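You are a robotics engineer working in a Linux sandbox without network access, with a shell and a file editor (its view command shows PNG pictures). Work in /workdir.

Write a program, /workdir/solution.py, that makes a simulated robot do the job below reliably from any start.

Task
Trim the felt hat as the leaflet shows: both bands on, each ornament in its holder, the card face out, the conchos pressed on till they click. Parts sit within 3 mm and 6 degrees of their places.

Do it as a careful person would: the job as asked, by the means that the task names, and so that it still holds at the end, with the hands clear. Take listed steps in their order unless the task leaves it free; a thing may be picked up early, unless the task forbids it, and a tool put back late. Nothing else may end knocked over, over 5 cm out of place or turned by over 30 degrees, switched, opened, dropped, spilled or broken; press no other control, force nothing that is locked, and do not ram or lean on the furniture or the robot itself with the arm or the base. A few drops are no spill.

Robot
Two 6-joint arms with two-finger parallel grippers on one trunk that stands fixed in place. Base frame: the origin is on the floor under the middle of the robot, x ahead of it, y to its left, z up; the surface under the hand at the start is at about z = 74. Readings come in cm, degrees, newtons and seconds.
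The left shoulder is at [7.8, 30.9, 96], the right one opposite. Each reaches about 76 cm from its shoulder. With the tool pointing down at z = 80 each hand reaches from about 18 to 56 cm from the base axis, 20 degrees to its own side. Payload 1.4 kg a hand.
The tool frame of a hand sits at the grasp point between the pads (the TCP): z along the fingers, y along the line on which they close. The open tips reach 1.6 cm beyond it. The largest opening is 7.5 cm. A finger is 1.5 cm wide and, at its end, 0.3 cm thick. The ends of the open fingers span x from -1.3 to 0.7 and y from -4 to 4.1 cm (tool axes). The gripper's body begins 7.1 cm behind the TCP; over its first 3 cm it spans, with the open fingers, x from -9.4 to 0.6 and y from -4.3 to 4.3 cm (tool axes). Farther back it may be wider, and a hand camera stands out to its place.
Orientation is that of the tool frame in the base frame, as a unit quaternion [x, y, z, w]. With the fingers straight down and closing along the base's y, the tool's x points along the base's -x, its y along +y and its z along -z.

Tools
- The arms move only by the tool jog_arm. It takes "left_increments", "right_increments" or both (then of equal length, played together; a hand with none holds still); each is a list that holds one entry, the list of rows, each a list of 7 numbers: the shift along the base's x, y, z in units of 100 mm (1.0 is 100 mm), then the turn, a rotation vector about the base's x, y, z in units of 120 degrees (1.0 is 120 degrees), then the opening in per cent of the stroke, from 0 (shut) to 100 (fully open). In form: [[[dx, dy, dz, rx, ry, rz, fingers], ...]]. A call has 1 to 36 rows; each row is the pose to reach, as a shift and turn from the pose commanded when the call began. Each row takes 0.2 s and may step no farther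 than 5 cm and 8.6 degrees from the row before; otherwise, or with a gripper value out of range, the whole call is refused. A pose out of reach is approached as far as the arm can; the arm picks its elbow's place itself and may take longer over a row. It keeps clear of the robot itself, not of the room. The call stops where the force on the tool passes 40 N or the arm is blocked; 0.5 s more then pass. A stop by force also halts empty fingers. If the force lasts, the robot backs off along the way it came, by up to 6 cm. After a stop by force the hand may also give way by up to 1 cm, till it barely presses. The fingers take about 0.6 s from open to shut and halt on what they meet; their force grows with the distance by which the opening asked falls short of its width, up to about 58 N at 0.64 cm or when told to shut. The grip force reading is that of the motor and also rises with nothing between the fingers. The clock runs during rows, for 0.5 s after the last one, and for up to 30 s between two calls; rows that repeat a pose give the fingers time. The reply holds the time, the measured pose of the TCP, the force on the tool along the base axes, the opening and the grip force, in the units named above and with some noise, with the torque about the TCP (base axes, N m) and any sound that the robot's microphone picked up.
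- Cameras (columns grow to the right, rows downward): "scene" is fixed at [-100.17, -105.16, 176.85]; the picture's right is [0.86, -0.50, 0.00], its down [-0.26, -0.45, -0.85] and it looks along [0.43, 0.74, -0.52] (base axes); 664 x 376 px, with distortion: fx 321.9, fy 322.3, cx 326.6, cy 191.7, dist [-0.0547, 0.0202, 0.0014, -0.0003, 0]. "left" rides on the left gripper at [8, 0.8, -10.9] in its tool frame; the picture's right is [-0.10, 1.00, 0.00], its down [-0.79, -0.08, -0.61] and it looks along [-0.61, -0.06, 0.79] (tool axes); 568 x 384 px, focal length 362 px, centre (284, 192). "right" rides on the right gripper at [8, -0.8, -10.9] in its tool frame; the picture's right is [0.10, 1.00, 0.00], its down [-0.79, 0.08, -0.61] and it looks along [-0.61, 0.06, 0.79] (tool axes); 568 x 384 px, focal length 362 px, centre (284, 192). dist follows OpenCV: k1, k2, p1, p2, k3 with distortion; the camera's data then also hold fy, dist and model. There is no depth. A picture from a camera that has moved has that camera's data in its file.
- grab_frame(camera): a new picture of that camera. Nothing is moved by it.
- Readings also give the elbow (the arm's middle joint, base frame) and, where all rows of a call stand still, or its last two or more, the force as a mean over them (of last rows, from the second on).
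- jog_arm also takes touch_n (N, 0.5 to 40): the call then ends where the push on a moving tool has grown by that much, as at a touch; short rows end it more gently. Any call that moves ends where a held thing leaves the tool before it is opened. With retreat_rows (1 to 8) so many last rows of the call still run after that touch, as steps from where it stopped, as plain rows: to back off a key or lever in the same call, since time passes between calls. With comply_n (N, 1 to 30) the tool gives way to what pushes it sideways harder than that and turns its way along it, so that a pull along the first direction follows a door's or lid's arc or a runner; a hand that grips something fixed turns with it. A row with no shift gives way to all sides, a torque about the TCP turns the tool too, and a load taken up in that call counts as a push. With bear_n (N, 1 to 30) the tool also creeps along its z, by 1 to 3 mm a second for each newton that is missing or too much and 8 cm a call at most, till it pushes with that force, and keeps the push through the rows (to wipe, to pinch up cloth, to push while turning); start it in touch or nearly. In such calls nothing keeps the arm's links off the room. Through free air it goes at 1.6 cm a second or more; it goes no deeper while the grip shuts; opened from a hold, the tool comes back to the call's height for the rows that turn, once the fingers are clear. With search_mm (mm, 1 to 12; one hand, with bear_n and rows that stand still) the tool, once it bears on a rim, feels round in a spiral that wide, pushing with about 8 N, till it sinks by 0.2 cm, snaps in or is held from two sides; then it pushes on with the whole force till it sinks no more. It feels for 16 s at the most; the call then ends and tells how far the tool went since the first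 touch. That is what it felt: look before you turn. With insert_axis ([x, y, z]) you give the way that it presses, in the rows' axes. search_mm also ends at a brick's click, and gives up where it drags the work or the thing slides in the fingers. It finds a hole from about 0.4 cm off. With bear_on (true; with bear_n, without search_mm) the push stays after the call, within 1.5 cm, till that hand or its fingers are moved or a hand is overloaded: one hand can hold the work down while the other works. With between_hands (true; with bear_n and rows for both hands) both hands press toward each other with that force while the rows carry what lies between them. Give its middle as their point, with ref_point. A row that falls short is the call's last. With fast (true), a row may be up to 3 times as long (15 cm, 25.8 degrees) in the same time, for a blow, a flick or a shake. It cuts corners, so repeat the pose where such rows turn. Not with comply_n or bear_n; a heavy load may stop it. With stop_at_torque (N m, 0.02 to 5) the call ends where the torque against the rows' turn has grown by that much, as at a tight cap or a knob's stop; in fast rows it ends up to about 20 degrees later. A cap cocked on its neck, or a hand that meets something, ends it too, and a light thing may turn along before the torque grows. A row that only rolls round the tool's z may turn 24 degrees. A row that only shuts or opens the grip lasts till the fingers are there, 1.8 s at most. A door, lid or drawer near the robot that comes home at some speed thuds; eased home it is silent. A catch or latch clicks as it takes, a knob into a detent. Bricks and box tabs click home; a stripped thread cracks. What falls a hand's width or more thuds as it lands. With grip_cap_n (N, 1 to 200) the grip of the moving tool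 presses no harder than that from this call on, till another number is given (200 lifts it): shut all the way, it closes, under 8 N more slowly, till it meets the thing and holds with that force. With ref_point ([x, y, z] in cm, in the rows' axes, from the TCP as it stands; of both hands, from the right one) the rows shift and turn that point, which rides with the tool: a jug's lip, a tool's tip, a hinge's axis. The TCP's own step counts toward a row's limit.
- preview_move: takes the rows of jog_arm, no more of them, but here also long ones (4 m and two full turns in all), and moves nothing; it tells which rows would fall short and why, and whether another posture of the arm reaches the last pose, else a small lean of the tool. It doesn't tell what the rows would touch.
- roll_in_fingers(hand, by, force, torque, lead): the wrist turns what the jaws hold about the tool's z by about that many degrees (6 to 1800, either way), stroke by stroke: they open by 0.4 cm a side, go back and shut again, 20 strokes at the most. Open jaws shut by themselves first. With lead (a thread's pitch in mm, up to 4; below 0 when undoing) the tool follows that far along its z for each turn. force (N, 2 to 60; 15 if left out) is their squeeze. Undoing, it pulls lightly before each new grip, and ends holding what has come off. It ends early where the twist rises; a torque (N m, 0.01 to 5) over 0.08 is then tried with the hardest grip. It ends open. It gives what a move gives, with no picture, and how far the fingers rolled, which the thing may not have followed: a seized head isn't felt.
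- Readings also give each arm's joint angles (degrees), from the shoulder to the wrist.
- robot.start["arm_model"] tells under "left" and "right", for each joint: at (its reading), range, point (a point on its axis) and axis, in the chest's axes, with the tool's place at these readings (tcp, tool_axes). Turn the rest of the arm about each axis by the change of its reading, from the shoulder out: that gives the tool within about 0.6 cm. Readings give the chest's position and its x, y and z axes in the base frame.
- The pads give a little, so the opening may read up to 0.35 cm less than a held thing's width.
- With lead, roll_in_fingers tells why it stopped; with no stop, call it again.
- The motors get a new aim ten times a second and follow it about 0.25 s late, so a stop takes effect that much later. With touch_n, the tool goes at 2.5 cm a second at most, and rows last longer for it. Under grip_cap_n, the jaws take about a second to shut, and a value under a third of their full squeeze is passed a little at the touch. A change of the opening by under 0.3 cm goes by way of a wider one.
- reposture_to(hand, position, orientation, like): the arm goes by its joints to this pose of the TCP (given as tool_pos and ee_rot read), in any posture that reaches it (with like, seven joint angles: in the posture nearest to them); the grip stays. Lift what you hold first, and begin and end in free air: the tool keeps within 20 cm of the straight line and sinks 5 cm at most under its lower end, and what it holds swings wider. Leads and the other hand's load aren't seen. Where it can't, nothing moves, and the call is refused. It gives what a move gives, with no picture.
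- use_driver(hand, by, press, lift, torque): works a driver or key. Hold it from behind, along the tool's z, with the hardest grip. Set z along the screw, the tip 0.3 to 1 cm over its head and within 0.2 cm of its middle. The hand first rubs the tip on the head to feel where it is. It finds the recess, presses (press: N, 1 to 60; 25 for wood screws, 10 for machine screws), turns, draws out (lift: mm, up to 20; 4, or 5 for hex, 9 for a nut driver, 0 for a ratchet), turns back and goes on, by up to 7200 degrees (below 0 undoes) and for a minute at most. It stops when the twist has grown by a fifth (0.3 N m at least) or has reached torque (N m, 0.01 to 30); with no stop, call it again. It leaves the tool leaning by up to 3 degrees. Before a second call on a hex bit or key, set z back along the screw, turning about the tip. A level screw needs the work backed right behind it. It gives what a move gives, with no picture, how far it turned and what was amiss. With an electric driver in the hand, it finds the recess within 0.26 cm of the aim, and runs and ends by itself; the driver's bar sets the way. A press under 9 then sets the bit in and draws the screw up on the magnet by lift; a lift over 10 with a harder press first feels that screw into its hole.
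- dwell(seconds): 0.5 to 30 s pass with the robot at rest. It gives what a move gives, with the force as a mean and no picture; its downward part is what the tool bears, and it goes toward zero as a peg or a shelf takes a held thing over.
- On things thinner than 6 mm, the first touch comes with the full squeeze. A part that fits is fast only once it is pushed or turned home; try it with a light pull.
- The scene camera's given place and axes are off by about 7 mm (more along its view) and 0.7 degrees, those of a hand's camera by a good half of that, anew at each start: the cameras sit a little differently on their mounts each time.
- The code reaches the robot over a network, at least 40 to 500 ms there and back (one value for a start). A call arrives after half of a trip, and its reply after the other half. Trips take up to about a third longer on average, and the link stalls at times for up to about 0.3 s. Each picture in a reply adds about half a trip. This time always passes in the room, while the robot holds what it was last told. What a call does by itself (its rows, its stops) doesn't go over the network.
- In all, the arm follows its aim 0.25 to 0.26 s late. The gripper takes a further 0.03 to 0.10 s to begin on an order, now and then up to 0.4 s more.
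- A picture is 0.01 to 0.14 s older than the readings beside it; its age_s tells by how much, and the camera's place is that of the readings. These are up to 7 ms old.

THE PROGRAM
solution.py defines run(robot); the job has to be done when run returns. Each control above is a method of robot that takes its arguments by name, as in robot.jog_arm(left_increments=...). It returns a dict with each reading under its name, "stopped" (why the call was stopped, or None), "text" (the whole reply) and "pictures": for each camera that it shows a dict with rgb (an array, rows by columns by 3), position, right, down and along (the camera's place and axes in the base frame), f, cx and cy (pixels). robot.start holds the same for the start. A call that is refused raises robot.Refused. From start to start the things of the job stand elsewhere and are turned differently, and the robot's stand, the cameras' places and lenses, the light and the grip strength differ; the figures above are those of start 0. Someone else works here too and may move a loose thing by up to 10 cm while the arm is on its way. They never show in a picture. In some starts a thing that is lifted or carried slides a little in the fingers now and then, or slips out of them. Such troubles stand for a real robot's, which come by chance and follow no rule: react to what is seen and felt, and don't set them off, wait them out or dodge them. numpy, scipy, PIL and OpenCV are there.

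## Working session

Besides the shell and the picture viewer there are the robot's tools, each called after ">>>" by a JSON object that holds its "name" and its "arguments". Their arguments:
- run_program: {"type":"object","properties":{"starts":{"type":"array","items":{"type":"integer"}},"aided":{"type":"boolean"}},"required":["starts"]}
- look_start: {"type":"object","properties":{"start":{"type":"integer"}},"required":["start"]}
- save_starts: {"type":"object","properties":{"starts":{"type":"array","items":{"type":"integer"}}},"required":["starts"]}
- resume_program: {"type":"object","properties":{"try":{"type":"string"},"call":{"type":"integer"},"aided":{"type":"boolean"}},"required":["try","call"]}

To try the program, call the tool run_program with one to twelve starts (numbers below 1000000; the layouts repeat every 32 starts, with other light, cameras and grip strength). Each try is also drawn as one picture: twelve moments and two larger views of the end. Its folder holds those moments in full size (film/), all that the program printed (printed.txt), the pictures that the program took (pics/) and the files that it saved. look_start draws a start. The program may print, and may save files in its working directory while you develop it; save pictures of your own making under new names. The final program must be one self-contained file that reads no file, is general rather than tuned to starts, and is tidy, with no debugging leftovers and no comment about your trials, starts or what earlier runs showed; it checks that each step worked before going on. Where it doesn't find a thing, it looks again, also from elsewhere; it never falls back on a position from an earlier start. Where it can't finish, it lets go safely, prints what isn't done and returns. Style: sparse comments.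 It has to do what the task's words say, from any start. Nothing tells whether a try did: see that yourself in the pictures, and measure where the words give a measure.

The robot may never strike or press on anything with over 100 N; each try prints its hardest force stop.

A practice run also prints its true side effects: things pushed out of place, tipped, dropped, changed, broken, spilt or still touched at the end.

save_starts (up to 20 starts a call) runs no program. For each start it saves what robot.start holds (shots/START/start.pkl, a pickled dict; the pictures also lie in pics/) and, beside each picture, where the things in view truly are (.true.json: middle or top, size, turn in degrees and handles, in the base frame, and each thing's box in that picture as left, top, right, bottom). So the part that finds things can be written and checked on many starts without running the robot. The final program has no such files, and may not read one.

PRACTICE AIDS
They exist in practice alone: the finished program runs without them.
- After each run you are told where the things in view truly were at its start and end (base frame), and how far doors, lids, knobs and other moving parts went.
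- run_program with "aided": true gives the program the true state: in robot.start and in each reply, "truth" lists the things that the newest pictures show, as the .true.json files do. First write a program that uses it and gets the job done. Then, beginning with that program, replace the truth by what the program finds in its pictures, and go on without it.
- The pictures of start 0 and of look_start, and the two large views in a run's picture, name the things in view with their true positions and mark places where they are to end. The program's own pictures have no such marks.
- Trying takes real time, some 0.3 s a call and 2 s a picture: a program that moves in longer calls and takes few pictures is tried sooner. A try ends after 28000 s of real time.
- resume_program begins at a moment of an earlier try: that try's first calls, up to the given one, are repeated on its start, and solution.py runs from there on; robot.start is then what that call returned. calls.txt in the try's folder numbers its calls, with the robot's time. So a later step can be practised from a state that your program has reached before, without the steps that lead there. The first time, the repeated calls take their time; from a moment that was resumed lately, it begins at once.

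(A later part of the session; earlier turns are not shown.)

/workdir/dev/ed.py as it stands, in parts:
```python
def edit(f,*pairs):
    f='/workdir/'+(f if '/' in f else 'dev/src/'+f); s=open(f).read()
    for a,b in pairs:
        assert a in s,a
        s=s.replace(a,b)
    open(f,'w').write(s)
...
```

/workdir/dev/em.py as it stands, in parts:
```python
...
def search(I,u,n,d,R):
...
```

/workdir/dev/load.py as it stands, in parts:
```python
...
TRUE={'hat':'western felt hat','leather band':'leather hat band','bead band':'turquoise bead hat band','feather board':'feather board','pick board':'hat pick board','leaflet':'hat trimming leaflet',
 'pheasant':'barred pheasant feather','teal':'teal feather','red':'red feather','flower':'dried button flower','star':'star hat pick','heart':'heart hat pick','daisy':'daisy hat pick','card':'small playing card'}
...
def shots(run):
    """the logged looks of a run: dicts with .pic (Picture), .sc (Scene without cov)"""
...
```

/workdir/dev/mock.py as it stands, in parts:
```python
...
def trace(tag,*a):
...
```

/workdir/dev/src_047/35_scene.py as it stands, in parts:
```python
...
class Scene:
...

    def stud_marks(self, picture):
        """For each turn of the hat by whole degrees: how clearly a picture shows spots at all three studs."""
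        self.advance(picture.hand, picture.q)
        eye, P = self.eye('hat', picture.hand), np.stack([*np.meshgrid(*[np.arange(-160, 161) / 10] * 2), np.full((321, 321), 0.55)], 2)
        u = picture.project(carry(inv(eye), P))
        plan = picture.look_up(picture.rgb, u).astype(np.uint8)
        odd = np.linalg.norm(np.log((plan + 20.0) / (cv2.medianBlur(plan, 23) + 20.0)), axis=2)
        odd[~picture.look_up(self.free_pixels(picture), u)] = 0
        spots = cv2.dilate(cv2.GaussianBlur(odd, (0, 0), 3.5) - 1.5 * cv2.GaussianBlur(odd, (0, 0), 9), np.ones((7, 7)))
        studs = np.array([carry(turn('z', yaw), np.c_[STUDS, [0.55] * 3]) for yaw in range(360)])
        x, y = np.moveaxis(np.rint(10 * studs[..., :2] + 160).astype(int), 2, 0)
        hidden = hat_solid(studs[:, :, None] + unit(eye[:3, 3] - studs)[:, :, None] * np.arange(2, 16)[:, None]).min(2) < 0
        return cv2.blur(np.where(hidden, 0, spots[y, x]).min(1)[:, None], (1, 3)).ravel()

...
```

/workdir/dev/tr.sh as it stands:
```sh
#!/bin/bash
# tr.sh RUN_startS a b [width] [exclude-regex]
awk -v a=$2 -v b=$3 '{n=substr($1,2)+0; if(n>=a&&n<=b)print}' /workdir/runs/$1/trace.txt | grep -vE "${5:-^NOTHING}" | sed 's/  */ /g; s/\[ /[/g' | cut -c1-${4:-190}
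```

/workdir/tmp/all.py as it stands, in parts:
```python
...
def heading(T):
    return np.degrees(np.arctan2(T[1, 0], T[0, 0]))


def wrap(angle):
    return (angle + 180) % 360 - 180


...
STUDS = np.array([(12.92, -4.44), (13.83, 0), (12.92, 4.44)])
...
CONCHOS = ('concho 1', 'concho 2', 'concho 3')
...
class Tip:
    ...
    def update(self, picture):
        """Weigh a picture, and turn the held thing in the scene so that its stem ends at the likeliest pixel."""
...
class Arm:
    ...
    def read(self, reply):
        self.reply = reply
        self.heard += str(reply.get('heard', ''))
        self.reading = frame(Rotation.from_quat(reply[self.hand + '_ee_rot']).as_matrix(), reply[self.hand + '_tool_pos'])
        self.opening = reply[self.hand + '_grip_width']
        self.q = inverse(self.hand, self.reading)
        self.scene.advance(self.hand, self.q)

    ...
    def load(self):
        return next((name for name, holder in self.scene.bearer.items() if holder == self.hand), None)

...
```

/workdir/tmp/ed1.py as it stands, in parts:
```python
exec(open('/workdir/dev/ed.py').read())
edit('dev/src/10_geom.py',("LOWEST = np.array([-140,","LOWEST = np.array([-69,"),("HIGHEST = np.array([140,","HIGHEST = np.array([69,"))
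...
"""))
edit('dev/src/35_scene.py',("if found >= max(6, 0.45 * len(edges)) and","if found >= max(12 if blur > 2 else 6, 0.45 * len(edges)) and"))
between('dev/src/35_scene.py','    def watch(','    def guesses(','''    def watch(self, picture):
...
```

View /workdir/tmp/a.png

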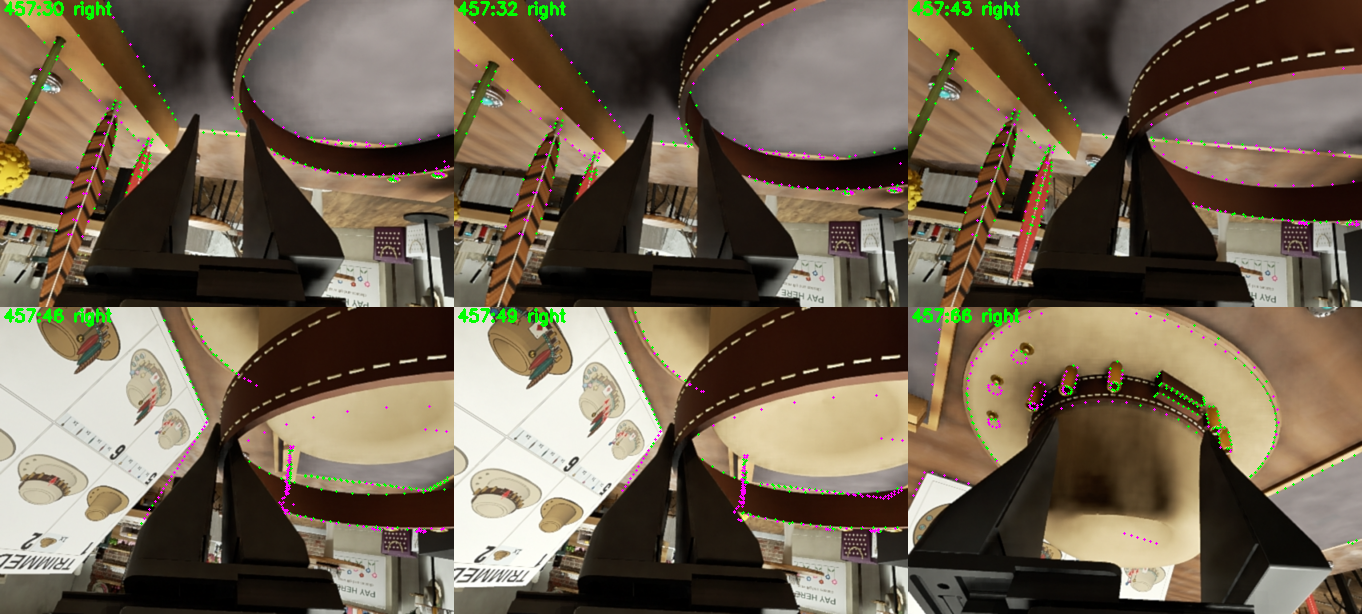

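```bash
cd /workdir; export OMP_NUM_THREADS=1; cat > dev/bandstat.py <<'E'
import glob,re,pickle,numpy as np
for d in sorted(sum((glob.glob('/workdir/runs/%s_*'%r) for r in ('044','045','050')),[])):
    T=open(d+'/trace.txt').read().splitlines(); L=pickle.load(open(d+'/log.pkl','rb'))['log']
    def hat(n):
        for e in L[n-1::-1]:
            for t in e['r'].get('truth') or []:
                if t['name']=='western felt hat': return np.r_[t['centre'][:2],t['yaw']]
    out=''
    for b in ('leather band','bead band'):
        p=[l for l in T if 'plan '+b in l][-1]; m=re.search(r'band (\w+) \[(.*?)\] (\S+) (\S+) \((.*?)\)',p)
        P=np.array(m[2].split(),float)
        looks=[re.search(r'hat (\d+)/(\d+)',l) for l in T if 'look '+b in l][-4:]
        n=int([l for l in T if 'release '+b in l][-1][1:].split()[0]); dh=hat(n+4)-hat(n-5)
        out+='| %5s at%5.0f yaw%5.0f p%3.0f (%9s) hat %-12s moved %.1f %2.0f '%(m[1],np.degrees(np.arctan2(P[1],P[0])),float(m[3]),float(m[4]),m[5],' '.join(k[1] if k else '-' for k in looks),np.hypot(*dh[:2]),dh[2])
    print(d[-3:],'%2d'%(int(d[-3:])%32),out)
E
python3 dev/bandstat.py
```

```text
320  0 | right at    6 yaw  -83 p  8 (1.51 0.00) hat 36 41 37 36  moved 0.2  0 | right at -164 yaw  111 p  5 (     0.76) hat 29 25 26 25  moved 0.4  0 
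322  2 | right at   16 yaw  -67 p 21 (1.10 0.63) hat 20 19 21 27  moved 0.1  0 | right at -164 yaw  111 p  5 (     0.76) hat 30 27 28 31  moved 0.4  0 
323  3 | right at   27 yaw  -56 p  8 (1.25 0.08) hat 26 26 20 26  moved 0.4  0 | right at   15 yaw  111 p  5 (     0.77) hat 26 23 19 22  moved 0.2  0 
324  4 |  left at  174 yaw  -97 p  8 (0.28 3.10) hat 25 25 20 21  moved 0.0  0 | right at -153 yaw  124 p  5 (     0.79) hat 16 16 21 22  moved 0.5  0 
326  6 |  left at -103 yaw  172 p 21 (     5.75) hat 19 19 15 16  moved 0.1  0 | right at -164 yaw  111 p  5 (     0.76) hat 29 29 29 32  moved 0.2  0 
327  7 |  left at  130 yaw -148 p  8 (0.36 0.91) hat 20 18 13 14  moved 0.1  0 | right at   16 yaw  -69 p  5 (     0.76) hat 28 31 31 33  moved 0.3 -1 
328  8 |  left at  130 yaw -150 p 21 (0.50 2.58) hat 22 20 17 17  moved 0.3  0 | right at   16 yaw  -69 p  5 (     0.76) hat 31 29 28 27  moved 0.2  0 
329  9 | right at   61 yaw  -17 p 32 (2.38 1.38) hat 14 13 18 20  moved 0.2  0 | right at   16 yaw  -69 p  5 (     0.76) hat 32 24 27 26  moved 0.3  0 
330 10 | right at   50 yaw  -30 p 21 (1.73 0.92) hat 18 18 17 14  moved 0.3  0 | right at -164 yaw  111 p  5 (     0.76) hat 28 29 31 31  moved 0.2  0 
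331 11 |  left at  130 yaw -148 p  8 (0.09 2.00) hat 16 15 13 13  moved 0.1  0 | right at -165 yaw  111 p 10 (     1.30) hat 41 39 39 39  moved 0.2  0 
334 14 | right at   61 yaw  -17 p 32 (1.38 0.96) hat - 16 16 18   moved 0.2 -1 | right at   16 yaw  -69 p  5 (     0.76) hat 34 29 30 31  moved 0.2  0 
347 27 | right at    6 yaw  -83 p  8 (4.28 0.00) hat 46 41 41 38  moved 0.2  0 | right at -164 yaw  111 p  5 (     0.76) hat 30 28 27 32  moved 0.4  0 
355  3 | right at   27 yaw  -56 p  8 (1.93 0.08) hat 23 19 16 21  moved 0.2  0 | right at   16 yaw  -69 p  5 (     0.76) hat 23 24 25 24  moved 0.4  0 
361  9 | right at   61 yaw  -17 p 32 (2.41 1.43) hat 16 15 16 19  moved 0.3  0 | right at   16 yaw  -69 p  5 (     0.76) hat 32 29 30 31  moved 0.4  0 
366 14 | right at   61 yaw  -17 p 32 (1.40 0.96) hat 13 17 18 17  moved 0.5 -2 | right at   16 yaw  -69 p  5 (     0.76) hat 31 31 29 31  moved 0.3  0 
368 16 |  left at  142 yaw -137 p  8 (0.82 1.86) hat 20 22 13 12  moved 0.4 -1 | right at -153 yaw  124 p  5 (     0.81) hat 17 15 17 22  moved 0.4  0 
369 17 |  left at  174 yaw  -99 p 21 (0.50 3.45) hat 18 21 19 16  moved 0.4  0 | right at -164 yaw  111 p  5 (     0.76) hat 30 30 30 29  moved 0.3  0 
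370 18 | right at    6 yaw  -83 p  8 (2.79 0.00) hat 41 40 39 38  moved 0.2  0 | right at -164 yaw  111 p  5 (     0.76) hat 30 29 29 29  moved 0.4  0 
371 19 | right at   27 yaw  -54 p 21 (0.90 0.50) hat 21 21 21 20  moved 0.5  0 | right at   16 yaw  -69 p  5 (     0.76) hat 31 27 27 32  moved 0.4  0 
373 21 |  left at  153 yaw -126 p 21 (0.59 0.90) hat 24 23 16 17  moved 0.2  1 | right at   16 yaw  -69 p  5 (     0.76) hat 30 27 24 24  moved 0.4  0 
375 23 | right at  143 yaw   44 p  8 (5.59 0.29) hat 27 23 20 20  moved 0.1  0 | right at   16 yaw  -69 p  5 (     0.76) hat 33 30 28 30  moved 0.2 -1 
380 28 | right at   27 yaw  -56 p  8 (2.53 0.00) hat 25 23 22 23  moved 0.1  0 | right at   16 yaw  -69 p  5 (     0.76) hat 30 30 27 30  moved 0.4  0 
382 30 | right at   48 yaw  -28 p 32 (1.22 0.90) hat 15 14 17 18  moved 0.5  0 | right at   16 yaw  -69 p  5 (     0.76) hat 31 30 27 29  moved 0.3  0 
383 31 |  left at  153 yaw -124 p  8 (1.22 1.26) hat 23 23 18 19  moved 0.3  0 | right at -164 yaw  111 p  5 (     0.76) hat 27 27 30 31  moved 0.1  0 
450  2 | right at   16 yaw  -67 p 21 (1.01 0.67) hat 19 19 19 28  moved 0.3  0 | right at   16 yaw  -69 p  5 (     0.76) hat 30 28 26 30  moved 0.3  0 
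451  3 | right at   27 yaw  -56 p  8 (1.85 0.06) hat 29 23 18 25  moved 0.2  0 | right at   16 yaw  -69 p  5 (     0.76) hat 27 28 23 27  moved 0.2  0 
456  8 |  left at -176 yaw  -84 p  8 (0.44 2.38) hat 25 20 19 20  moved 0.0  0 | right at -164 yaw  111 p  5 (     0.76) hat 27 26 28 25  moved 0.4  0 
457  9 | right at   61 yaw  -17 p 32 (2.41 1.41) hat 13 14 16 18  moved 1.7 -6 | right at   16 yaw  -69 p  5 (     0.76) hat 23 21 21 23  moved 0.2  0 
458 10 | right at   50 yaw  -30 p 21 (1.71 0.94) hat 19 20 18 16  moved 0.4  0 | right at   16 yaw  -69 p  5 (     0.76) hat 31 29 27 29  moved 0.2 -1 
459 11 |  left at  130 yaw -148 p  8 (0.11 1.95) hat 16 16 13 14  moved 0.1  0 | right at -165 yaw  111 p 10 (     1.30) hat 42 41 39 37  moved 0.4  0 
463 15 | right at    6 yaw  -83 p  8 (1.30 0.10) hat 35 37 30 34  moved 0.1  0 | right at -164 yaw  111 p  5 (     0.76) hat 28 28 29 28  moved 0.1  0 
469 21 |  left at  153 yaw -126 p 21 (0.59 0.90) hat 20 21 18 18  moved 0.1  0 | right at   16 yaw  -69 p  5 (     0.76) hat 28 30 29 29  moved 0.4  0 
470 22 | right at    6 yaw  -81 p 21 (1.29 0.50) hat 15 22 26 25  moved 0.2  0 | right at -164 yaw  111 p  5 (     0.76) hat 26 25 26 24  moved 0.3  0 
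474 26 | right at    6 yaw  -81 p 21 (2.20 0.50) hat 17 26 32 30  moved 0.2  0 | right at -164 yaw  111 p  5 (     0.76) hat 33 31 31 31  moved 0.4  0 
475 27 | right at    6 yaw  -83 p  8 (4.26 0.00) hat 46 43 39 39  moved 0.1  0 | right at -142 yaw  136 p  5 (     0.87) hat 16 16 17 16  moved 0.1  0 
477 29 |  left at  130 yaw -148 p  8 (     0.60) hat 19 18 14 14  moved 0.1  0 | right at  -26 yaw   56 p 10 (4.08 1.33) hat 35 33 27 25  moved 0.2  0 
```

```bash
cd /workdir; cat dev/src/40_motion.py; grep -h "CALL" runs/050_*/trace.txt | grep -v "snap" | cut -c1-220 | head -30
```

```text
# ---------------------------------------------------------------- motion

STROKE = 7.5
TIPS = 1.3 * UP
GIVE = np.array([0.4, 0.4, 0.4, 0.69, 2.6, 2.6])
JITTER = np.array([0.13, 0.18, 0.18, 0.14, 0.12, 0.15])
# Balls (x, y, z, radius) that fill a finger, the gripper's body with its camera, and the wrist with its motor.
FINGER = np.array([(x, y, z, radius) for front, back, count, y, z, radius in (
    (0.5, -0.4, 2, 0.15, 1.21, 0.2), (0.5, -1.1, 2, 0.2, 0.4, 0.25), (0.5, -1.9, 4, 0.3, -0.8, 0.3), (0.3, -3.4, 5, 0.5, -2.5, 0.5),
    (0, -5.6, 6, 1, -4.4, 0.8), (-0.3, -8.5, 6, 1.5, -6, 1.1)) for x in np.linspace(front, back, count)])
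PALM = np.array([(x, y, -8.6, 1.5) for x in np.linspace(-8, -0.9, 5) for y in (-2.9, -1, 1, 2.9)]
                + [(-4.4, 0, z, 3.2) for z in (-12, -14.3, -16.6)] + [(0.5, 0, -12.5, 1.5), (3.5, 0, -12.5, 2), (8.6, 0, -11.8, 2.7)])
HULL = np.r_[PALM[:-2] - (0, 0, 0, 0.5), [(3.5, 0, -12.5, 2.55), (8.6, 0, -11.8, 0.35)]]
MOTOR = np.array([(0, 0, 3.7, 3.2), (-5.5, 0, 7.2, 3.5), *((-7.9, y, z, 1.9) for y in (-1.2, 1.2) for z in (6, 8.6))])


class Failed(Exception):
    pass


class Hopeless(Failed):
    """A failure that another try would not mend."""


class Moved(Failed):
    def __init__(self, name):
        super().__init__(f'the {name} is not where it was')
        self.name = name


class Dropped(Failed):
    def __init__(self, name):
        super().__init__(f'the {name} slipped out of the fingers')
        self.name = name


def friction(q):
    return np.array([0.35, 0.82 + 0.85 * np.sin(np.radians(q[1])), 0.76, 0.66, 0.58, 0.6])


def finger_balls(opening):
    finger = FINGER + (0, opening / 2, 0, 0)
    return np.r_[finger, finger * (1, -1, 1, 1)]


def body_room(reading, opening):
    """How far a gripper is from where the robot, going by its own readings, holds it off its body."""
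    balls = np.r_[finger_balls(opening), HULL]
    return (robot_solid(carry(reading, balls[:, :3])) - balls[:, 3]).min() - 1.4 if reading[0, 3] < 38 else 9


def arm_balls(frames, opening, cargo=(), low=0):
    """Balls that fill an arm. Fingertips that are meant to come down near a surface count as so much higher (low)."""
    _, elbow, wrist, _, tool = frames
    balls = np.vstack([finger_balls(opening), PALM, *cargo])
    points = np.r_[carry(tool, balls[:, :3]) + np.outer(balls[:, 2] > 0, low * UP), carry(wrist, MOTOR[:, :3]),
                   np.linspace(wrist[:3, 3], elbow[:3, 3], 6)]
    return np.c_[points, np.r_[balls[:, 3], MOTOR[:, 3], [3.4] * 6]]


class Arm:
    def __init__(self, robot, scene, hand):
        self.robot, self.scene, self.hand = robot, scene, hand
        self.heard, self.grip, self.origin = '', 0, None
        self.read(robot.start)
        scene.trust_start(hand)
        self.sent, self.asked = self.reading, self.opening
        self.bias, self.trim, self.adrift = np.zeros(6), 0.8, False
        self.picture = self.develop(robot.start)

    def read(self, reply):
        self.reply = reply
        self.heard += str(reply.get('heard', ''))
        self.reading = frame(Rotation.from_quat(reply[self.hand + '_ee_rot']).as_matrix(), reply[self.hand + '_tool_pos'])
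        self.opening = reply[self.hand + '_grip_width']
        self.q = inverse(self.hand, self.reading)
        self.scene.advance(self.hand, self.q)

    def develop(self, reply):
        return Picture(self.hand, reply['pictures'][self.hand], self.q, self.opening)

    def look(self):
        """Take a picture and fit the things in it. Returns (found, expected) edge points by name."""
        reply = self.robot.grab_frame(camera=self.hand)
        self.heard += str(reply.get('heard', ''))
        self.picture = self.develop(reply)
        self.seen = self.scene.watch(self.picture)
        return self.seen

    @property
    def tool(self):
        self.scene.joints[self.hand] = self.q
        return self.scene[self.hand]

    @property
    def load(self):
        return next((name for name, holder in self.scene.bearer.items() if holder == self.hand), None)

    def joints_for(self, T):
        q = inverse(self.hand, inv(self.scene.value[self.hand, 'stand']) @ T)
        return None if q is None else q - self.scene.error(self.hand)

    def ease(self, T):
        """Below 0 near a joint's end or the arm's full stretch, where it follows its command badly."""
        q = self.joints_for(T)
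        return -99 if q is None else min(slack(q) - 4, q[2] - 42, 0)

    def eased(self, T, most=12, point=(0, 0, 0)):
        """A pose, leant about a point of the tool toward the shoulder if the wrist is too far off otherwise."""
        if not self.ease(T):
            return T
        axis, at = np.cross(unit((T[:3, 3] - BASE[self.hand]) * (1, 1, 0)), UP), shift(*point)
        return max((moved(T @ at, np.r_[0, 0, 0, angle * axis]) @ inv(at) for angle in np.linspace(0, most, 5)), key=self.ease)

    def rows(self, poses):
        fingers = float(np.clip(100 * self.asked / STROKE, 0, 100))
        steps = np.round([gap(T, self.sent) / (10, 10, 10, 120, 120, 120) for T in poses], 7).tolist()
        return {self.hand + '_increments': [[[*step, fingers] for step in steps]]}

    def play(self, poses, opening=None, **options):
        """Command these poses, one a row. Returns why the robot stopped early, or None."""
        self.asked = self.asked if opening is None else opening
        steps = []
        for last, T in zip([self.sent, *poses], poses):
            d = gap(T, last)
            n = int(max(np.linalg.norm(d[:3]) / 4.5, np.linalg.norm(d[3:]) / 8)) + 1
            steps += [moved(last, d * k / n) for k in range(1, n)] + [T]
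        for k in range(0, len(steps), 36):
            self.read(self.robot.jog_arm(**self.rows(steps[k:k + 36]), **options))
            self.sent = steps[k:k + 36][-1]
            stop = self.reply['stopped'] or ('short' in self.reply['text'] and 'a row fell short')
            if stop:
                self.anchor()
            if self.load and self.asked == 0 and (self.opening < 0.5 * self.grip - 0.04 or 'left the' in str(stop)):
                name = self.load
                self.scene.hand_over(name, None, np.zeros(6))
                raise Dropped(name)
            if stop:
                return stop
        return None

    def anchor(self):
        """After a stop the arm's command is unknown, so it is sent to the pose in which it stands."""
        self.sent, self.trim, self.adrift = self.reading, 0.9, False
        position, orientation, joints = (self.reply[f'{self.hand}_{key}'] for key in ('tool_pos', 'ee_rot', 'joint angles'))
        try:
            self.read(self.robot.reposture_to(hand=self.hand, position=position, orientation=orientation, like=joints))
        except self.robot.Refused:
            self.adrift = True

    def follow(self, path, pace=1.0, free=True, strain=0.0):
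        """Run along a joint path. Each joint's command leads by its friction and by a bias that is learnt in free air."""
        poses, last = [], self.q
        for q in path:
            speed = max(np.linalg.norm(gap(forward(self.hand, q), forward(self.hand, last))[:3]) / 2.2, np.abs(q - last).max() / 6)
            n = int(speed / pace) + 1
            lead = self.bias + strain + friction(q) * np.clip((q - last) / 0.05, -1, 1)
            poses += [forward(self.hand, last + (q - last) * k / n + lead) for k in range(1, n + 1)]
            last = q
        stop = self.play(poses + poses[-1:] * (min(2, len(poses) - 1) + 3 * (last[2] < 48)))
        if free and not stop:
            self.bias = np.clip(self.bias + self.trim * np.clip(last - self.q, -1.2 * self.trim, 1.2 * self.trim), -2, 2)
            self.trim = max(0.25, 0.7 * self.trim)
        return stop

    def straight(self, start, goal):
        d = gap(goal, start)
        n = int(max(np.linalg.norm(d[:3]), np.linalg.norm(d[3:]) / 4)) + 1
        path = [self.joints_for(moved(start, d * k / n)) for k in range(1, n + 1)]
        return path if min(map(slack, path)) > 0.5 else None

    def slide(self, goal, pace=0.6, free=True):
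        path = self.straight(self.tool, goal)
        if path is None:
            raise Failed('a place is out of reach')
        return self.follow(path, pace, free)

    def withdraw(self, way, pace=0.4):
        """Move the tool, or what it holds, along a vector as far as the arm reaches."""
        start, point = self.tool, self.scene.value[self.load][:3, 3] if self.load else TIPS
        for part in np.arange(1, 0.1, -0.1):
            goal = self.eased(shift(*part * way) @ start, min(12, 3 * np.linalg.norm(way)), point)
            if path := self.straight(start, goal):
                self.follow(path, pace)
                if carry(goal - self.tool, point) @ unit(way) > 0.7:
                    self.follow(path[-1:], pace)
                return

    def set_fingers(self, opening, **options):
        return self.play([self.sent] * 2, opening, **options)

    def narrow(self, opening):
        """Close the empty fingers to this width, once they are off anything that stands between them."""
        for _ in range(3):
            if self.clearance([self.q] * 6, np.linspace(opening, self.opening, 6)).min() < 0.8:
                self.withdraw(3 * UP)
        self.set_fingers(opening)

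    def jacobian(self, point):
        """Shift and turn of a point of the tool for a degree of each joint."""
        at, q = shift(*point), self.q + self.scene.error(self.hand)
        return np.array([gap(forward(self.hand, q + 0.01 * e) @ at, forward(self.hand, q) @ at) / 0.01 for e in np.eye(6)]).T

    def bear(self, goal, force):
        """Step to a pose in which the fingertips press with this force: the soft joints are sent farther by what they give."""
        if slack(q := self.joints_for(goal)) > 0:
            self.follow([q], 1.2, not force.any(), GIVE * (force @ self.jacobian(TIPS)[:3]))

    def nudge(self, goal, point=(0, 0, 0), free=True):
        """One small step that brings a point of the tool to its goal, by as few joints as will do: each adds jitter."""
        weight = np.array([1, 1, 0.6, 0.06, 0.06, 0.06])
        J, options = self.jacobian(point) * weight[:, None], []
        want = gap(goal @ shift(*point), self.tool @ shift(*point)) * weight
        for used in itertools.product((0, 1), repeat=6):
            part = J * used
            change = np.linalg.solve(part.T @ part + 3e-4 * np.eye(6), part.T @ want)
            options.append((np.sum((J @ change - want) ** 2) + 0.7 * np.sum((part * JITTER) ** 2), change))
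        return self.follow([self.q + min(options, key=lambda option: option[0])[1]], free=free)

    def settle(self, goal, point=(0, 0, 0), tolerance=0.1, tries=4):
        for _ in range(tries):
            left = gap(goal @ shift(*point), self.tool @ shift(*point))
            if np.linalg.norm(left * (1, 1, 0.5, 0.04, 0.04, 0.04)) < tolerance:
                break
            self.nudge(goal, point)

    def clearance(self, joints, opening, cargo=(), skip=(), low=0):
        """The least distance between the arm, with what it carries, and the room, for each posture."""
        postures = list(zip(joints, np.broadcast_to(opening, len(joints))))
        balls = np.array([arm_balls(self.scene.links(self.hand, q), width, cargo, low) for q, width in postures])
        body = np.array([body_room(forward(self.hand, q), width) for q, width in postures])
        return np.minimum((self.scene.distance(balls[..., :3], skip, berth=-1) - balls[..., 3]).min(1), 1.5 * body - 0.45)

    def cargo(self):
        if not self.load:
            return ()
        balls = KINDS[self.load].balls
        return np.c_[carry(self.scene.value[self.load], balls[:, :3]), balls[:, 3]]

    def waypoints(self, T, count, rng):
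        """Postures above and behind a pose."""
        stops = []
        for k in range(count):
            inward = (BASE[self.hand] - T[:3, 3]) * (1, 1, 0) * rng.uniform(0, 0.4) * (k % 3 == 1)
            q = self.joints_for(shift(*inward + rng.normal(0, 2 * k / count, 3) + (0, 0, rng.uniform(1, 16))) @ T)
            if k % 3 == 2 or slack(q) < 3 or q[2] < 38:
                lift = rng.uniform(3, 35)
                q = self.joints_for(T) + (0, -lift, lift * rng.uniform(0, 1.2), 0, 0, 0) + rng.normal(0, (4, 0, 0, 15, 8, 12))
            if slack(q) > 3 and 38 < q[2] < 130:
                stops.append(q)
        return stops

    def route(self, goal, opening):
        """A short joint path through free air, from a road map whose legs are tested as they are needed."""
        end = self.joints_for(goal)
        if slack(end) < 0.5:
            raise Failed('a place is out of reach')
        cargo, rng = self.cargo(), np.random.default_rng(0)
        room, ends = self.clearance([self.q, end], opening, cargo), np.array([self.tool[:3, 3], goal[:3, 3]])

        def free(path):
            places = np.array([self.scene.links(self.hand, q)[-1, :3, 3] for q in path])
            wanted = np.minimum(2.2, (room + 0.25 * np.linalg.norm(places[:, None] - ends, axis=2)).min(1) - 0.3)
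            return self.clearance(path, opening, cargo) > wanted

        for count in (0, 18, 60, 150):
            nodes = np.array([self.q, end, *self.waypoints(self.tool, count, rng), *self.waypoints(goal, count, rng)])
            nodes = nodes[np.r_[True, True, free(nodes)[2:]]]
            lengths = np.abs((nodes[:, None] - nodes) * (1, 1, 1, 0.6, 0.6, 0.3)).max(2) + 4
            tested = set()
            while len(tested) < 400 and (before := dijkstra(lengths, False, 1, True)[1])[0] >= 0:
                way = [0]
                while way[-1] != 1:
                    way.append(before[way[-1]])
                for a, b in sorted(set(map(tuple, np.sort([way[:-1], way[1:]], 0).T)) - tested):
                    tested.add((a, b))
                    if not free(np.linspace(nodes[a], nodes[b], int(lengths[a, b] / 1.5) + 1)[1:-1]).all():
                        lengths[a, b] = lengths[b, a] = 0
                        break
                else:
                    return nodes[way[1:]]
        raise Failed('there is no free way')

    def travel(self, goal, opening=None):
        """Go to a pose through free air. Fingers that are to open wider do so on arrival."""
        if self.adrift:
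            self.anchor()
        if opening is not None and opening < self.asked - 0.2:
            self.narrow(opening)
        corners = self.route(goal, self.opening)
        self.trim = max(self.trim, 0.5)
        stop = self.follow([q for q in corners for _ in range(2)][:-1], pace=0.7 if self.load else 1.0)
        if stop and np.abs(self.q - corners[-1]).max() > 3:
            raise Failed(f'the {self.hand} arm stopped on its way: {stop}')
        if opening is not None and opening > self.asked + 0.2:
            self.set_fingers(opening)

    def bearing(self, point):
        return np.degrees(np.arctan2(*(point - BASE[self.hand])[1::-1]))

    def gaze(self, target, distance, yaw, tilt):
        """The tool pose whose camera sees the target above the fingers, along yaw and tilted from the vertical."""
        T = aim((0, 0, 0), yaw, tilt - 26)
        return shift(*(target - distance * aim((0, 0, 0), yaw, tilt)[:3, 2] - (T @ MOUNT[self.hand])[:3, 3])) @ T

    def view(self, target, yaws, tilt=35, distance=22, skip=(), floor=TABLE):
        """Look at a point from a free place, along one of the yaws (the first is best). Returns None if there is none."""
        options = []
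        for (k, yaw), lean, more in itertools.product(enumerate(yaws), (0, -10, 10, -20, 20), (0, 4, 9, 16)):
            T = self.gaze(target, distance + more, yaw, tilt + lean)
            if slack(self.joints_for(T)) > 5 and T[2, 3] > floor:
                options.append((k + abs(lean) / 12 + more / 5 - self.ease(T) / 8, T))
        openings = [self.opening] if self.load else np.linspace(0, STROKE, 4)
        for _, T in sorted(options, key=lambda option: option[0]):
            if (self.clearance([self.joints_for(T)] * len(openings), openings, self.cargo()).min() > 2
                    and self.scene.clear_line((T @ MOUNT[self.hand])[:3, 3], target, skip)):
                try:
                    self.travel(T, None if self.load else STROKE)
                except Failed:
                    continue
                return self.look()
[545 1042s] CALL ["left joints allow a turn about the tool's z of: [80.0, -20.0]", 'stops so far: 1, the hardest at 40 N', 'stopped in row 3 (left hand): the force on the tool passed its limit at 40 N (the readings are f
```

```bash
cd /workdir; dev/tr.sh 050_start469 525 556 330; echo; dev/tr.sh 050_start475 76 90 200;  echo; dev/tr.sh 050_start475 283 330 200; echo; dev/tr.sh 050_start470 335 362 200
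```

```text
[526 998s] check concho 2 leather 0/22 pick bo 17/19 hat 43/44 concho 34/40 ([13.7 -0.04 1.1 ] 0)
[526 998s] DONE concho 2
[532 1017s] inspect concho 3 ((60 0) (64 0)) [68.12 24.51 74. ] ([68.1 24.3 74.5] 0)
[532 1017s] fetch concho 3 6.60 left 38.00
[535 1026s] take concho 3 concho 27/42
[539 1032s] take concho 3 concho 21/42
[545 1042s] CALL ["left joints allow a turn about the tool's z of: [80.0, -20.0]", 'stops so far: 1, the hardest at 40 N', 'stopped in row 3 (left hand): the force on the tool passed its limit at 40 N (the readings are from after the stop); the commanded pose is now the mea']
[549 1048s] grip concho 3 2.27 [0.1 -0.02 0.18 0.23 0.2 -0.01]
[551 1051s] refit concho 3 (0.00 17) [0.02 -0.01 -0.08 0.38 -0.8 -0.3 ]
[551 1051s] relay concho 3 0.00 left [26. -8. 74.]
[554 1067s] refit concho 3 (0.00 0) [0. 0. 0. 0. 0. 0.]

[79 210s] grip bead band 0.73 [-0.06 -0. -0.14 -0.24 0.16 -0.56] | ((33.50 -51.00 76.00) -89.00 0 (75.60 76.50))
[80 213s] FAILED bead band the bead band slipped out of the fingers | ((33.60 -51.20 76.00) -88.00 0 (75.60 76.40))
[87 227s] found bead band [33.02 -51.97 76.12] 91.98 | ((33.60 -51.20 76.00) -88.00 0 (75.60 76.40))
[87 227s] plan bead band right [-7.33 -5.83 0.88] 136.23 5.00 (0.87) | ((33.60 -51.20 76.00) -88.00 0 (75.60 76.40))
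[90 242s] take bead band pick bo 39/43 bead ba 49/56 hat 12/18 | ((33.60 -51.20 76.00) -88.00 0 (75.60 76.40))

[285 578s] press 0.15 [-0.15 -0. 0.26] (-2.40 0.50 4.90) ([13.7 -0.24 1.4 ] 1)
[286 579s] press -0.35 [-0.13 0.02 0.23] (-3.40 0.10 4.90) ([13.7 -0.24 1.4 ] 1)
[287 580s] press -0.85 [-0.13 0.01 0.19] (-2.90 -0.60 6.60) ([13.7 -0.24 1.4 ] 1)
[288 581s] press -1.35 [-0.12 0.03 0.14] (-5.70 0.90 11.40) ([13.7 -0.24 1.4 ] 1)
[289 582s] press -1.85 [-0.1 0.1 0.12] (-6.50 0.70 12.90) ([13.7 -0.14 1.4 ] 2)
[290 583s] press -2.35 [0.02 0.2 -0.27] (-4.10 -0.20 14.40) snap ([13.8 -0.04 1.1 ] 1)
[294 588s] check concho 2 leather 0/21 pick bo 13/13 hat 40/44 concho 36/40 ([13.8 -0.04 1.1 ] 0)
[294 588s] DONE concho 2
[299 603s] inspect concho 3 ((47 0) (46 0)) [52.65 5.5 74.86] ([52.8 6.1 75.3] 0)
[299 603s] FAILED concho 3 a concho is out of reach
[303 615s] inspect concho 3 ((40 0)) [52.61 5.49 74.86] ([52.8 6.1 75.3] 0)
[303 615s] FAILED concho 3 a concho is out of reach
[307 629s] sight star pick bo 53/54 star 22/24 [34.83 9.9 0.1 -1.78 -2.52 -1.59] | [39.15 5.99 4.2 ] 5.00 4 74.70
[307 629s] plan star 1.90 180.00 10.00 7.02 0 0 0.00 | [39.15 5.99 4.2 ] 5.00 4 74.70
[310 635s] take star pick bo 19/23 star 17/26 | [39.15 5.99 4.2 ] 5.00 4 74.70
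[312 638s] take star pick bo 22/22 star 23/24 | [39.15 5.99 4.2 ] 5.00 4 74.70
[321 649s] grip star 0.48 [0. 0.07 -0.06 0.17 0.34 0.35] | [39.14 5.69 4.2 ] 5.00 4 74.70
[322 651s] draw star 0.40 [-0.07 -0.09 0.32 -1.31 -1.86 0.24] 41.67 ((37.10 -50.80 75.50) -83.00 0 (74.00 77.00)) | [39.14 5.79 4.6 ] 5.00 3 75.10
[323 653s] draw star 1.40 [-0.01 -0.06 1.33 -1.9 -2.46 0.3 ] 43.34 ((37.10 -50.80 75.50) -83.00 0 (74.00 77.00)) | [39.14 5.69 5.5 ] 5.00 3 76.00
[324 655s] draw star 2.40 [-0.12 -0.05 2.1 -2.22 -3. -0.14] 45.51 ((37.10 -50.80 75.50) -83.00 0 (74.00 77.00)) | [39.03 5.59 6.2 ] 5.00 4 76.70
[325 657s] draw star 3.40 [-0.06 0.06 3.48 -3.43 -5.06 0.12] 52.36 ((37.10 -50.80 75.50) -83.00 0 (74.00 77.00)) | [38.83 5.5 7.6 ] 5.00 6 78.10
[326 658s] draw star 4.40 [0.03 -0.17 4.15 -3.59 -5.26 -0.19] 50.78 ((37.10 -50.80 75.50) -83.00 0 (74.00 77.00)) | [38.93 5.59 8.4 ] 5.00 7 78.80
[327 658s] drawn star True 18 22 23 | [38.93 5.49 8.3 ] 5.00 6 78.80
[329 661s] tip star [284.11 90.59] 0.97 | [37.26 0.75 8.9 ] 5.00 7 79.40

[338 678s] over concho 3 concho 27/42 [68.82 16.85 74.01] [70.91 15.71 76.14] ([68.6 16.1 74.5] 0)
[342 680s] over concho 3 concho 25/42 [68.78 16.87 74.01] [71.04 15.51 75.53] ([68.6 16.1 74.5] 0)
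[346 683s] over concho 3 concho 27/37 [68.8 16.88 74.01] [70.8 15.55 74.08] ([68.6 16.1 74.5] 0)
[351 698s] inspect concho 3 () None ([66.1 17.3 74.5] 0)
[351 698s] FAILED concho 3 a concho is not where it was
[356 707s] spot [66.2 18.02 74. ] 0.00 23
[360 720s] inspect concho 3 ((58 0) (56 0)) [66.37 17.95 74. ] ([66.1 17.3 74.5] 0)
[360 720s] plan drag concho 3 left (1.18) [-3.5 0. 0. ] 26 (-90 0 (26 19.50))
```

```bash
cd /workdir; diff -r dev/src dev/src_047 && echo same; cmp solution.py runs/047_start416/solution.py && echo final-on-disk; cat dev/ed.py; cat dev/full.py dev/k3.py; cat > tmp/q.py <<'E'
import pickle
L=pickle.load(open('/workdir/runs/050_start469/log.pkl','rb'))
for e in L['log'][533:552]:
    print(e['n'],e['name'],e['r'].get('left_tool_pos'),e['r'].get('left_wrist_force'),e['r'].get('left_joint angles'),e['r'].get('left_grip_width'))
E
python3 tmp/q.py
```

```text
same
final-on-disk
def edit(f,*pairs):
    f='/workdir/'+(f if '/' in f else 'dev/src/'+f); s=open(f).read()
    for a,b in pairs:
        assert a in s,a
        s=s.replace(a,b)
    open(f,'w').write(s)
def between(f,a,b,new):
    f='/workdir/'+(f if '/' in f else 'dev/src/'+f); s=open(f).read(); i=s.index(a); j=s.index(b,i) if b else len(s)
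    open(f,'w').write(s[:i]+new+s[j:])
def body(r):
    job=Job(r)
    try: job.trim()
    finally: print('not done',[(n,str(job.troubles.get(n))) for n in ('leather band','bead band',*ORDER) if n not in job.done],int(SPY[0].t))
def run(robot): dev_main(robot,body)
def body(r):
    job=Job(r)
    job.attempt('survey',job.survey); job.attempt('hat',job.turn_hat)
    for n in BANDS: job.attempt(n,job.fit_band,n)
    job.attempt('sweep',job.sweep); job.attempt('hat',job.place_hat,99)
    job.attempt('card',job.fit_ornament,'card')
def run(robot): dev_main(robot,body)
534 jog_arm [67.56, 24.92, 80.06] [-10.7, -0.7, 0.7] [-0.5, 69.5, 0.0, 42.8, 34.5, 61.5, -37.8] 4.21
535 grab_frame None None None None
536 jog_arm [67.32, 25.12, 78.34] [-2.4, -1.1, 2.2] [-0.8, 71.0, 0.0, 43.5, 33.2, 60.8, -38.4] 4.21
537 jog_arm [67.56, 24.83, 78.55] [-2.4, -0.4, -0.3] [-0.6, 70.9, 0.0, 43.7, 32.2, 60.4, -38.0] 4.21
538 jog_arm [67.64, 24.85, 78.58] [2.4, 1.2, -0.2] [-0.6, 70.9, 0.0, 43.7, 32.1, 60.5, -38.0] 4.21
539 grab_frame None None None None
540 jog_arm [67.79, 25.1, 76.97] [-11.4, -0.7, 1.2] [-0.7, 77.4, 0.0, 33.3, 38.6, 60.9, -38.1] 4.21
541 jog_arm [67.78, 25.02, 77.03] [1.4, -0.1, 0.9] [-0.7, 77.5, 0.0, 32.9, 38.8, 60.9, -38.1] 4.21
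542 jog_arm [67.66, 24.96, 76.37] [10.2, 0.3, 0.7] [-0.6, 77.3, 0.0, 34.8, 37.2, 61.0, -38.1] 4.17
543 grab_frame None None None None
544 jog_arm [68.43, 25.09, 77.62] [-1.6, 0.0, 1.0] [-0.6, 76.9, 0.0, 33.4, 37.2, 61.5, -37.7] 4.19
545 jog_arm [67.79, 25.08, 76.34] [-6.5, -0.5, 0.4] [-0.6, 77.1, 0.0, 35.5, 36.3, 61.4, -37.8] 4.19
546 reposture_to [67.81, 25.08, 76.35] [3.0, -0.4, -0.5] [-0.6, 77.1, 0.0, 35.3, 36.4, 61.3, -37.8] 4.19
547 jog_arm [67.83, 25.11, 76.77] [7.0, 0.7, -0.7] [-0.7, 77.0, 0.0, 34.5, 37.4, 61.3, -37.9] 4.19
548 jog_arm [67.82, 25.15, 76.76] [3.6, 0.5, -0.1] [-0.7, 77.0, 0.0, 34.5, 37.4, 61.3, -38.0] 2.28
549 jog_arm [67.82, 25.12, 76.76] [2.4, 0.4, 0.3] [-0.7, 77.0, 0.0, 34.6, 37.3, 61.3, -38.0] 2.27
550 jog_arm [67.46, 25.16, 79.3] [12.3, -0.1, -2.4] [-0.8, 70.6, 0.0, 42.2, 34.7, 61.1, -38.0] 2.27
551 grab_frame None None None None
552 jog_arm [47.76, -3.04, 92.31] [7.5, -3.5, -0.1] [31.1, 39.5, 0.0, 70.4, 41.5, 54.2, -57.3] 2.27
```

```bash
cd /workdir; export OMP_NUM_THREADS=1; cat > tmp/e.py <<'E'
exec(open('/workdir/dev/ed.py').read())
edit('35_scene.py',
('''    def stud_marks(self, picture):
        """For each turn of the hat by whole degrees: how clearly a picture shows spots at all three studs."""''',
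'''    def stud_marks(self, picture, bare):
        """For each turn of the hat by whole degrees: how clearly a picture shows spots at all the bare studs."""'''),
("np.c_[STUDS, [0.55] * 3]) for yaw","np.c_[STUDS, [0.55] * 3][bare]) for yaw"))
E
python3 tmp/e.py
cat > dev/studtest.py <<'E'
exec(open('/workdir/dev/load.py').read())
for run in sys.argv[1:]:
    S,L=shots(run); T=open('/workdir/runs/%s/trace.txt'%run).read().splitlines(); done=[]; tr={}
    ev={}
    for l in T:
        if not l.startswith('['): continue
        n=int(l[1:].split()[0])
        if 'check concho' in l: done.append(l.split('check ')[1][:8]); ev[n]=list(done)
        elif ' studs ' in l or ' band leather' in l or ' band bead' in l: ev[n]=[]
    for s in S:
        tr.update(s['tr'])
        if s['n'] in ev and len(ev[s['n']])<3:
            sc=s['sc']; sc.cov=sc.cov.astype(float)
            m=sc.stud_marks(s['pic'],[c not in ev[s['n']] for c in CONCHOS]); k=np.arange(-8,9)
            print(run[-3:],s['n'],len(ev[s['n']]),'true %.1f'%wrap(tr[TRUE['hat']]['yaw']-heading(sc['hat'])),'found',k[m[k].argmax()],np.round(100*m[k]).astype(int))
E
timeout 400 python3 dev/studtest.py 050_start457 050_start463 050_start469 050_start456 050_start458 050_start450
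```

```text
457 27 0 true -0.4 found 0 [-4 -5 -6 -5  1  9 15 17 19 19 17 11  3 -4 -7 -8 -6]
457 66 0 true -5.1 found -5 [25 44 54 56 54 46 28 22 -9 -8 -7 -6 -6 -6 -6 -7 -8]
457 71 0 true -4.9 found -4 [10 32 47 55 55 52 39 36 -7 -7 -8 -7 -6 -5 -6 -6 -7]
457 89 0 true -4.3 found -7 [-2  0  0  0  0  0  0  0 -5 -5 -7 -5 -5 -4 -3 -3 -4]
457 93 0 true -4.3 found -7 [-2  0  0  0  0  0  0  0 -6 -5 -8 -7 -6 -6 -5 -5 -6]
457 103 0 true -4.0 found -4 [ 6 25 42 52 53 52 43 42 -4 -4 -8 -7 -7 -6 -6 -6 -7]
457 1266 1 true -0.9 found -4 [-14 -10  -5  -1   0   0   0   0  -1  -1  -1  -5  -8  -9  -6  -5  -5]
457 1399 2 true -0.5 found -8 [0 0 0 0 0 0 0 0 0 0 0 0 0 0 0 0 0]
463 28 0 true -0.2 found 0 [-4 -6 -7 -4  4 15 24 27 30 30 27 16  4 -5 -7 -6 -5]
463 61 0 true -0.4 found 0 [ -7  -8  -9  -5  15  40  60  66  67  63  51  28   5  -8 -10  -8  -7]
463 99 0 true -0.5 found 0 [ -7  -8 -10  -5  14  38  58  63  65  62  50  28   5  -9 -10  -8  -7]
463 208 1 true -0.6 found 0 [-12 -10  -8  -5   2   9  16  18  23  22  17   8  -2  -7  -6  -5  -4]
463 292 2 true 0.3 found 0 [-15 -15 -12  -4  17  41  60  65  67  65  57  41  20   3  -6  -7  -5]
469 28 0 true -0.2 found 0 [-2 -3 -3 -2  1  5  9 10 11 11  9  5  1 -2 -3 -3 -2]
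469 75 0 true -0.3 found 0 [-3 -4 -5 -4  0  6 10 12 13 13 11  7  2 -2 -4 -3 -3]
469 121 0 true -0.0 found 0 [-4 -5 -5 -3  3 10 15 16 17 17 13  7 -1 -5 -5 -5 -4]
469 160 0 true -0.1 found -3 [-11 -13 -11  -7  -1   0   0   0   0   0   0  -2  -5  -9 -11 -10 -10]
469 193 0 true -0.0 found 0 [-5 -5 -6 -4  8 24 38 42 42 39 31 16  2 -6 -6 -5 -5]
469 462 1 true 0.4 found 0 [-16 -14 -10  -2  14  30  43  47  49  46  37  20   4  -6  -7  -6  -6]
469 526 2 true 0.4 found 0 [-14 -14 -11  -1  20  42  59  63  63  60  49  32  12  -1  -6  -6  -5]
456 27 0 true 0.1 found 0 [-4 -5 -5 -4  1  6 10 12 13 12 10  6  1 -3 -5 -5 -5]
456 62 0 true 0.3 found -2 [-11 -10 -11 -13  -9  -4   0   0   0   0   0   0  -5 -10 -15 -16 -16]
456 97 0 true 0.4 found 0 [-5 -6 -7 -4  9 27 42 47 47 44 34 18  3 -6 -7 -6 -5]
456 223 1 true 0.3 found 0 [-12 -12 -10  -6   6  21  33  37  40  38  32  19   5  -4  -6  -6  -5]
456 331 2 true 0.4 found 0 [-9 -9 -9 -6  6 21 35 38 42 40 34 24 12  2 -3 -4 -3]
458 27 0 true 0.3 found 0 [-4 -5 -6 -4  2  9 15 17 18 18 16 10  3 -4 -6 -7 -6]
458 58 0 true 0.1 found 0 [-6 -7 -8 -4 13 36 54 59 60 55 41 20  2 -8 -8 -7 -6]
458 75 0 true 0.1 found -3 [-2 -3 -5 -4 -2  0  0  0  0  0  0  0 -1 -3 -4 -4 -2]
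458 77 0 true 0.1 found -3 [-2 -3 -5 -4 -2  0  0  0  0  0  0  0 -1 -3 -5 -5 -3]
458 79 0 true 0.1 found -3 [-2 -4 -5 -4 -2  0  0  0  0  0  0  0 -1 -3 -4 -5 -4]
458 81 0 true 0.1 found -3 [-3 -5 -6 -5 -2  0  0  0 -1 -1 -1 -1 -2 -4 -5 -4 -4]
458 91 0 true -0.3 found 0 [-6 -7 -8 -5 11 34 54 60 61 57 46 24  4 -7 -9 -7 -6]
458 241 1 true -0.3 found -1 [-11  -9  -7  -4  -2  -1  -1  -1  -1  -1  -1  -2  -4  -6  -6  -4  -3]
458 334 2 true 0.6 found 0 [-15 -15 -12  -4  15  38  55  60  62  59  51  35  16   1  -6  -6  -4]
450 28 0 true 0.1 found 0 [-3 -4 -5 -3  2 10 17 19 21 21 18 12  4 -3 -5 -5 -4]
450 67 0 true 0.0 found 0 [-6 -6 -7 -3 11 30 45 50 50 45 35 16  1 -7 -8 -6 -6]
450 87 0 true -0.1 found -3 [-2 -4 -5 -3 -1  0  0  0  0  0  0  0 -2 -4 -5 -5 -4]
450 89 0 true -0.1 found -3 [-2 -4 -5 -4 -2  0  0  0  0  0  0  0 -2 -4 -5 -5 -4]
450 93 0 true -0.1 found 0 [-4 -5 -6 -4 -2 -1 -1 -1  0  0  0  0 -3 -5 -8 -7 -6]
450 103 0 true -0.1 found 0 [-6 -6 -6 -2 12 29 42 46 47 41 30 13  0 -7 -7 -6 -5]
450 219 1 true -0.3 found 0 [-17 -17 -16 -11   4  23  40  46  49  47  38  21   4  -7  -9  -8  -8]
450 306 2 true -0.3 found 0 [-15 -15 -12  -2  21  46  64  69  70  66  55  36  14  -1  -7  -6  -4]
```

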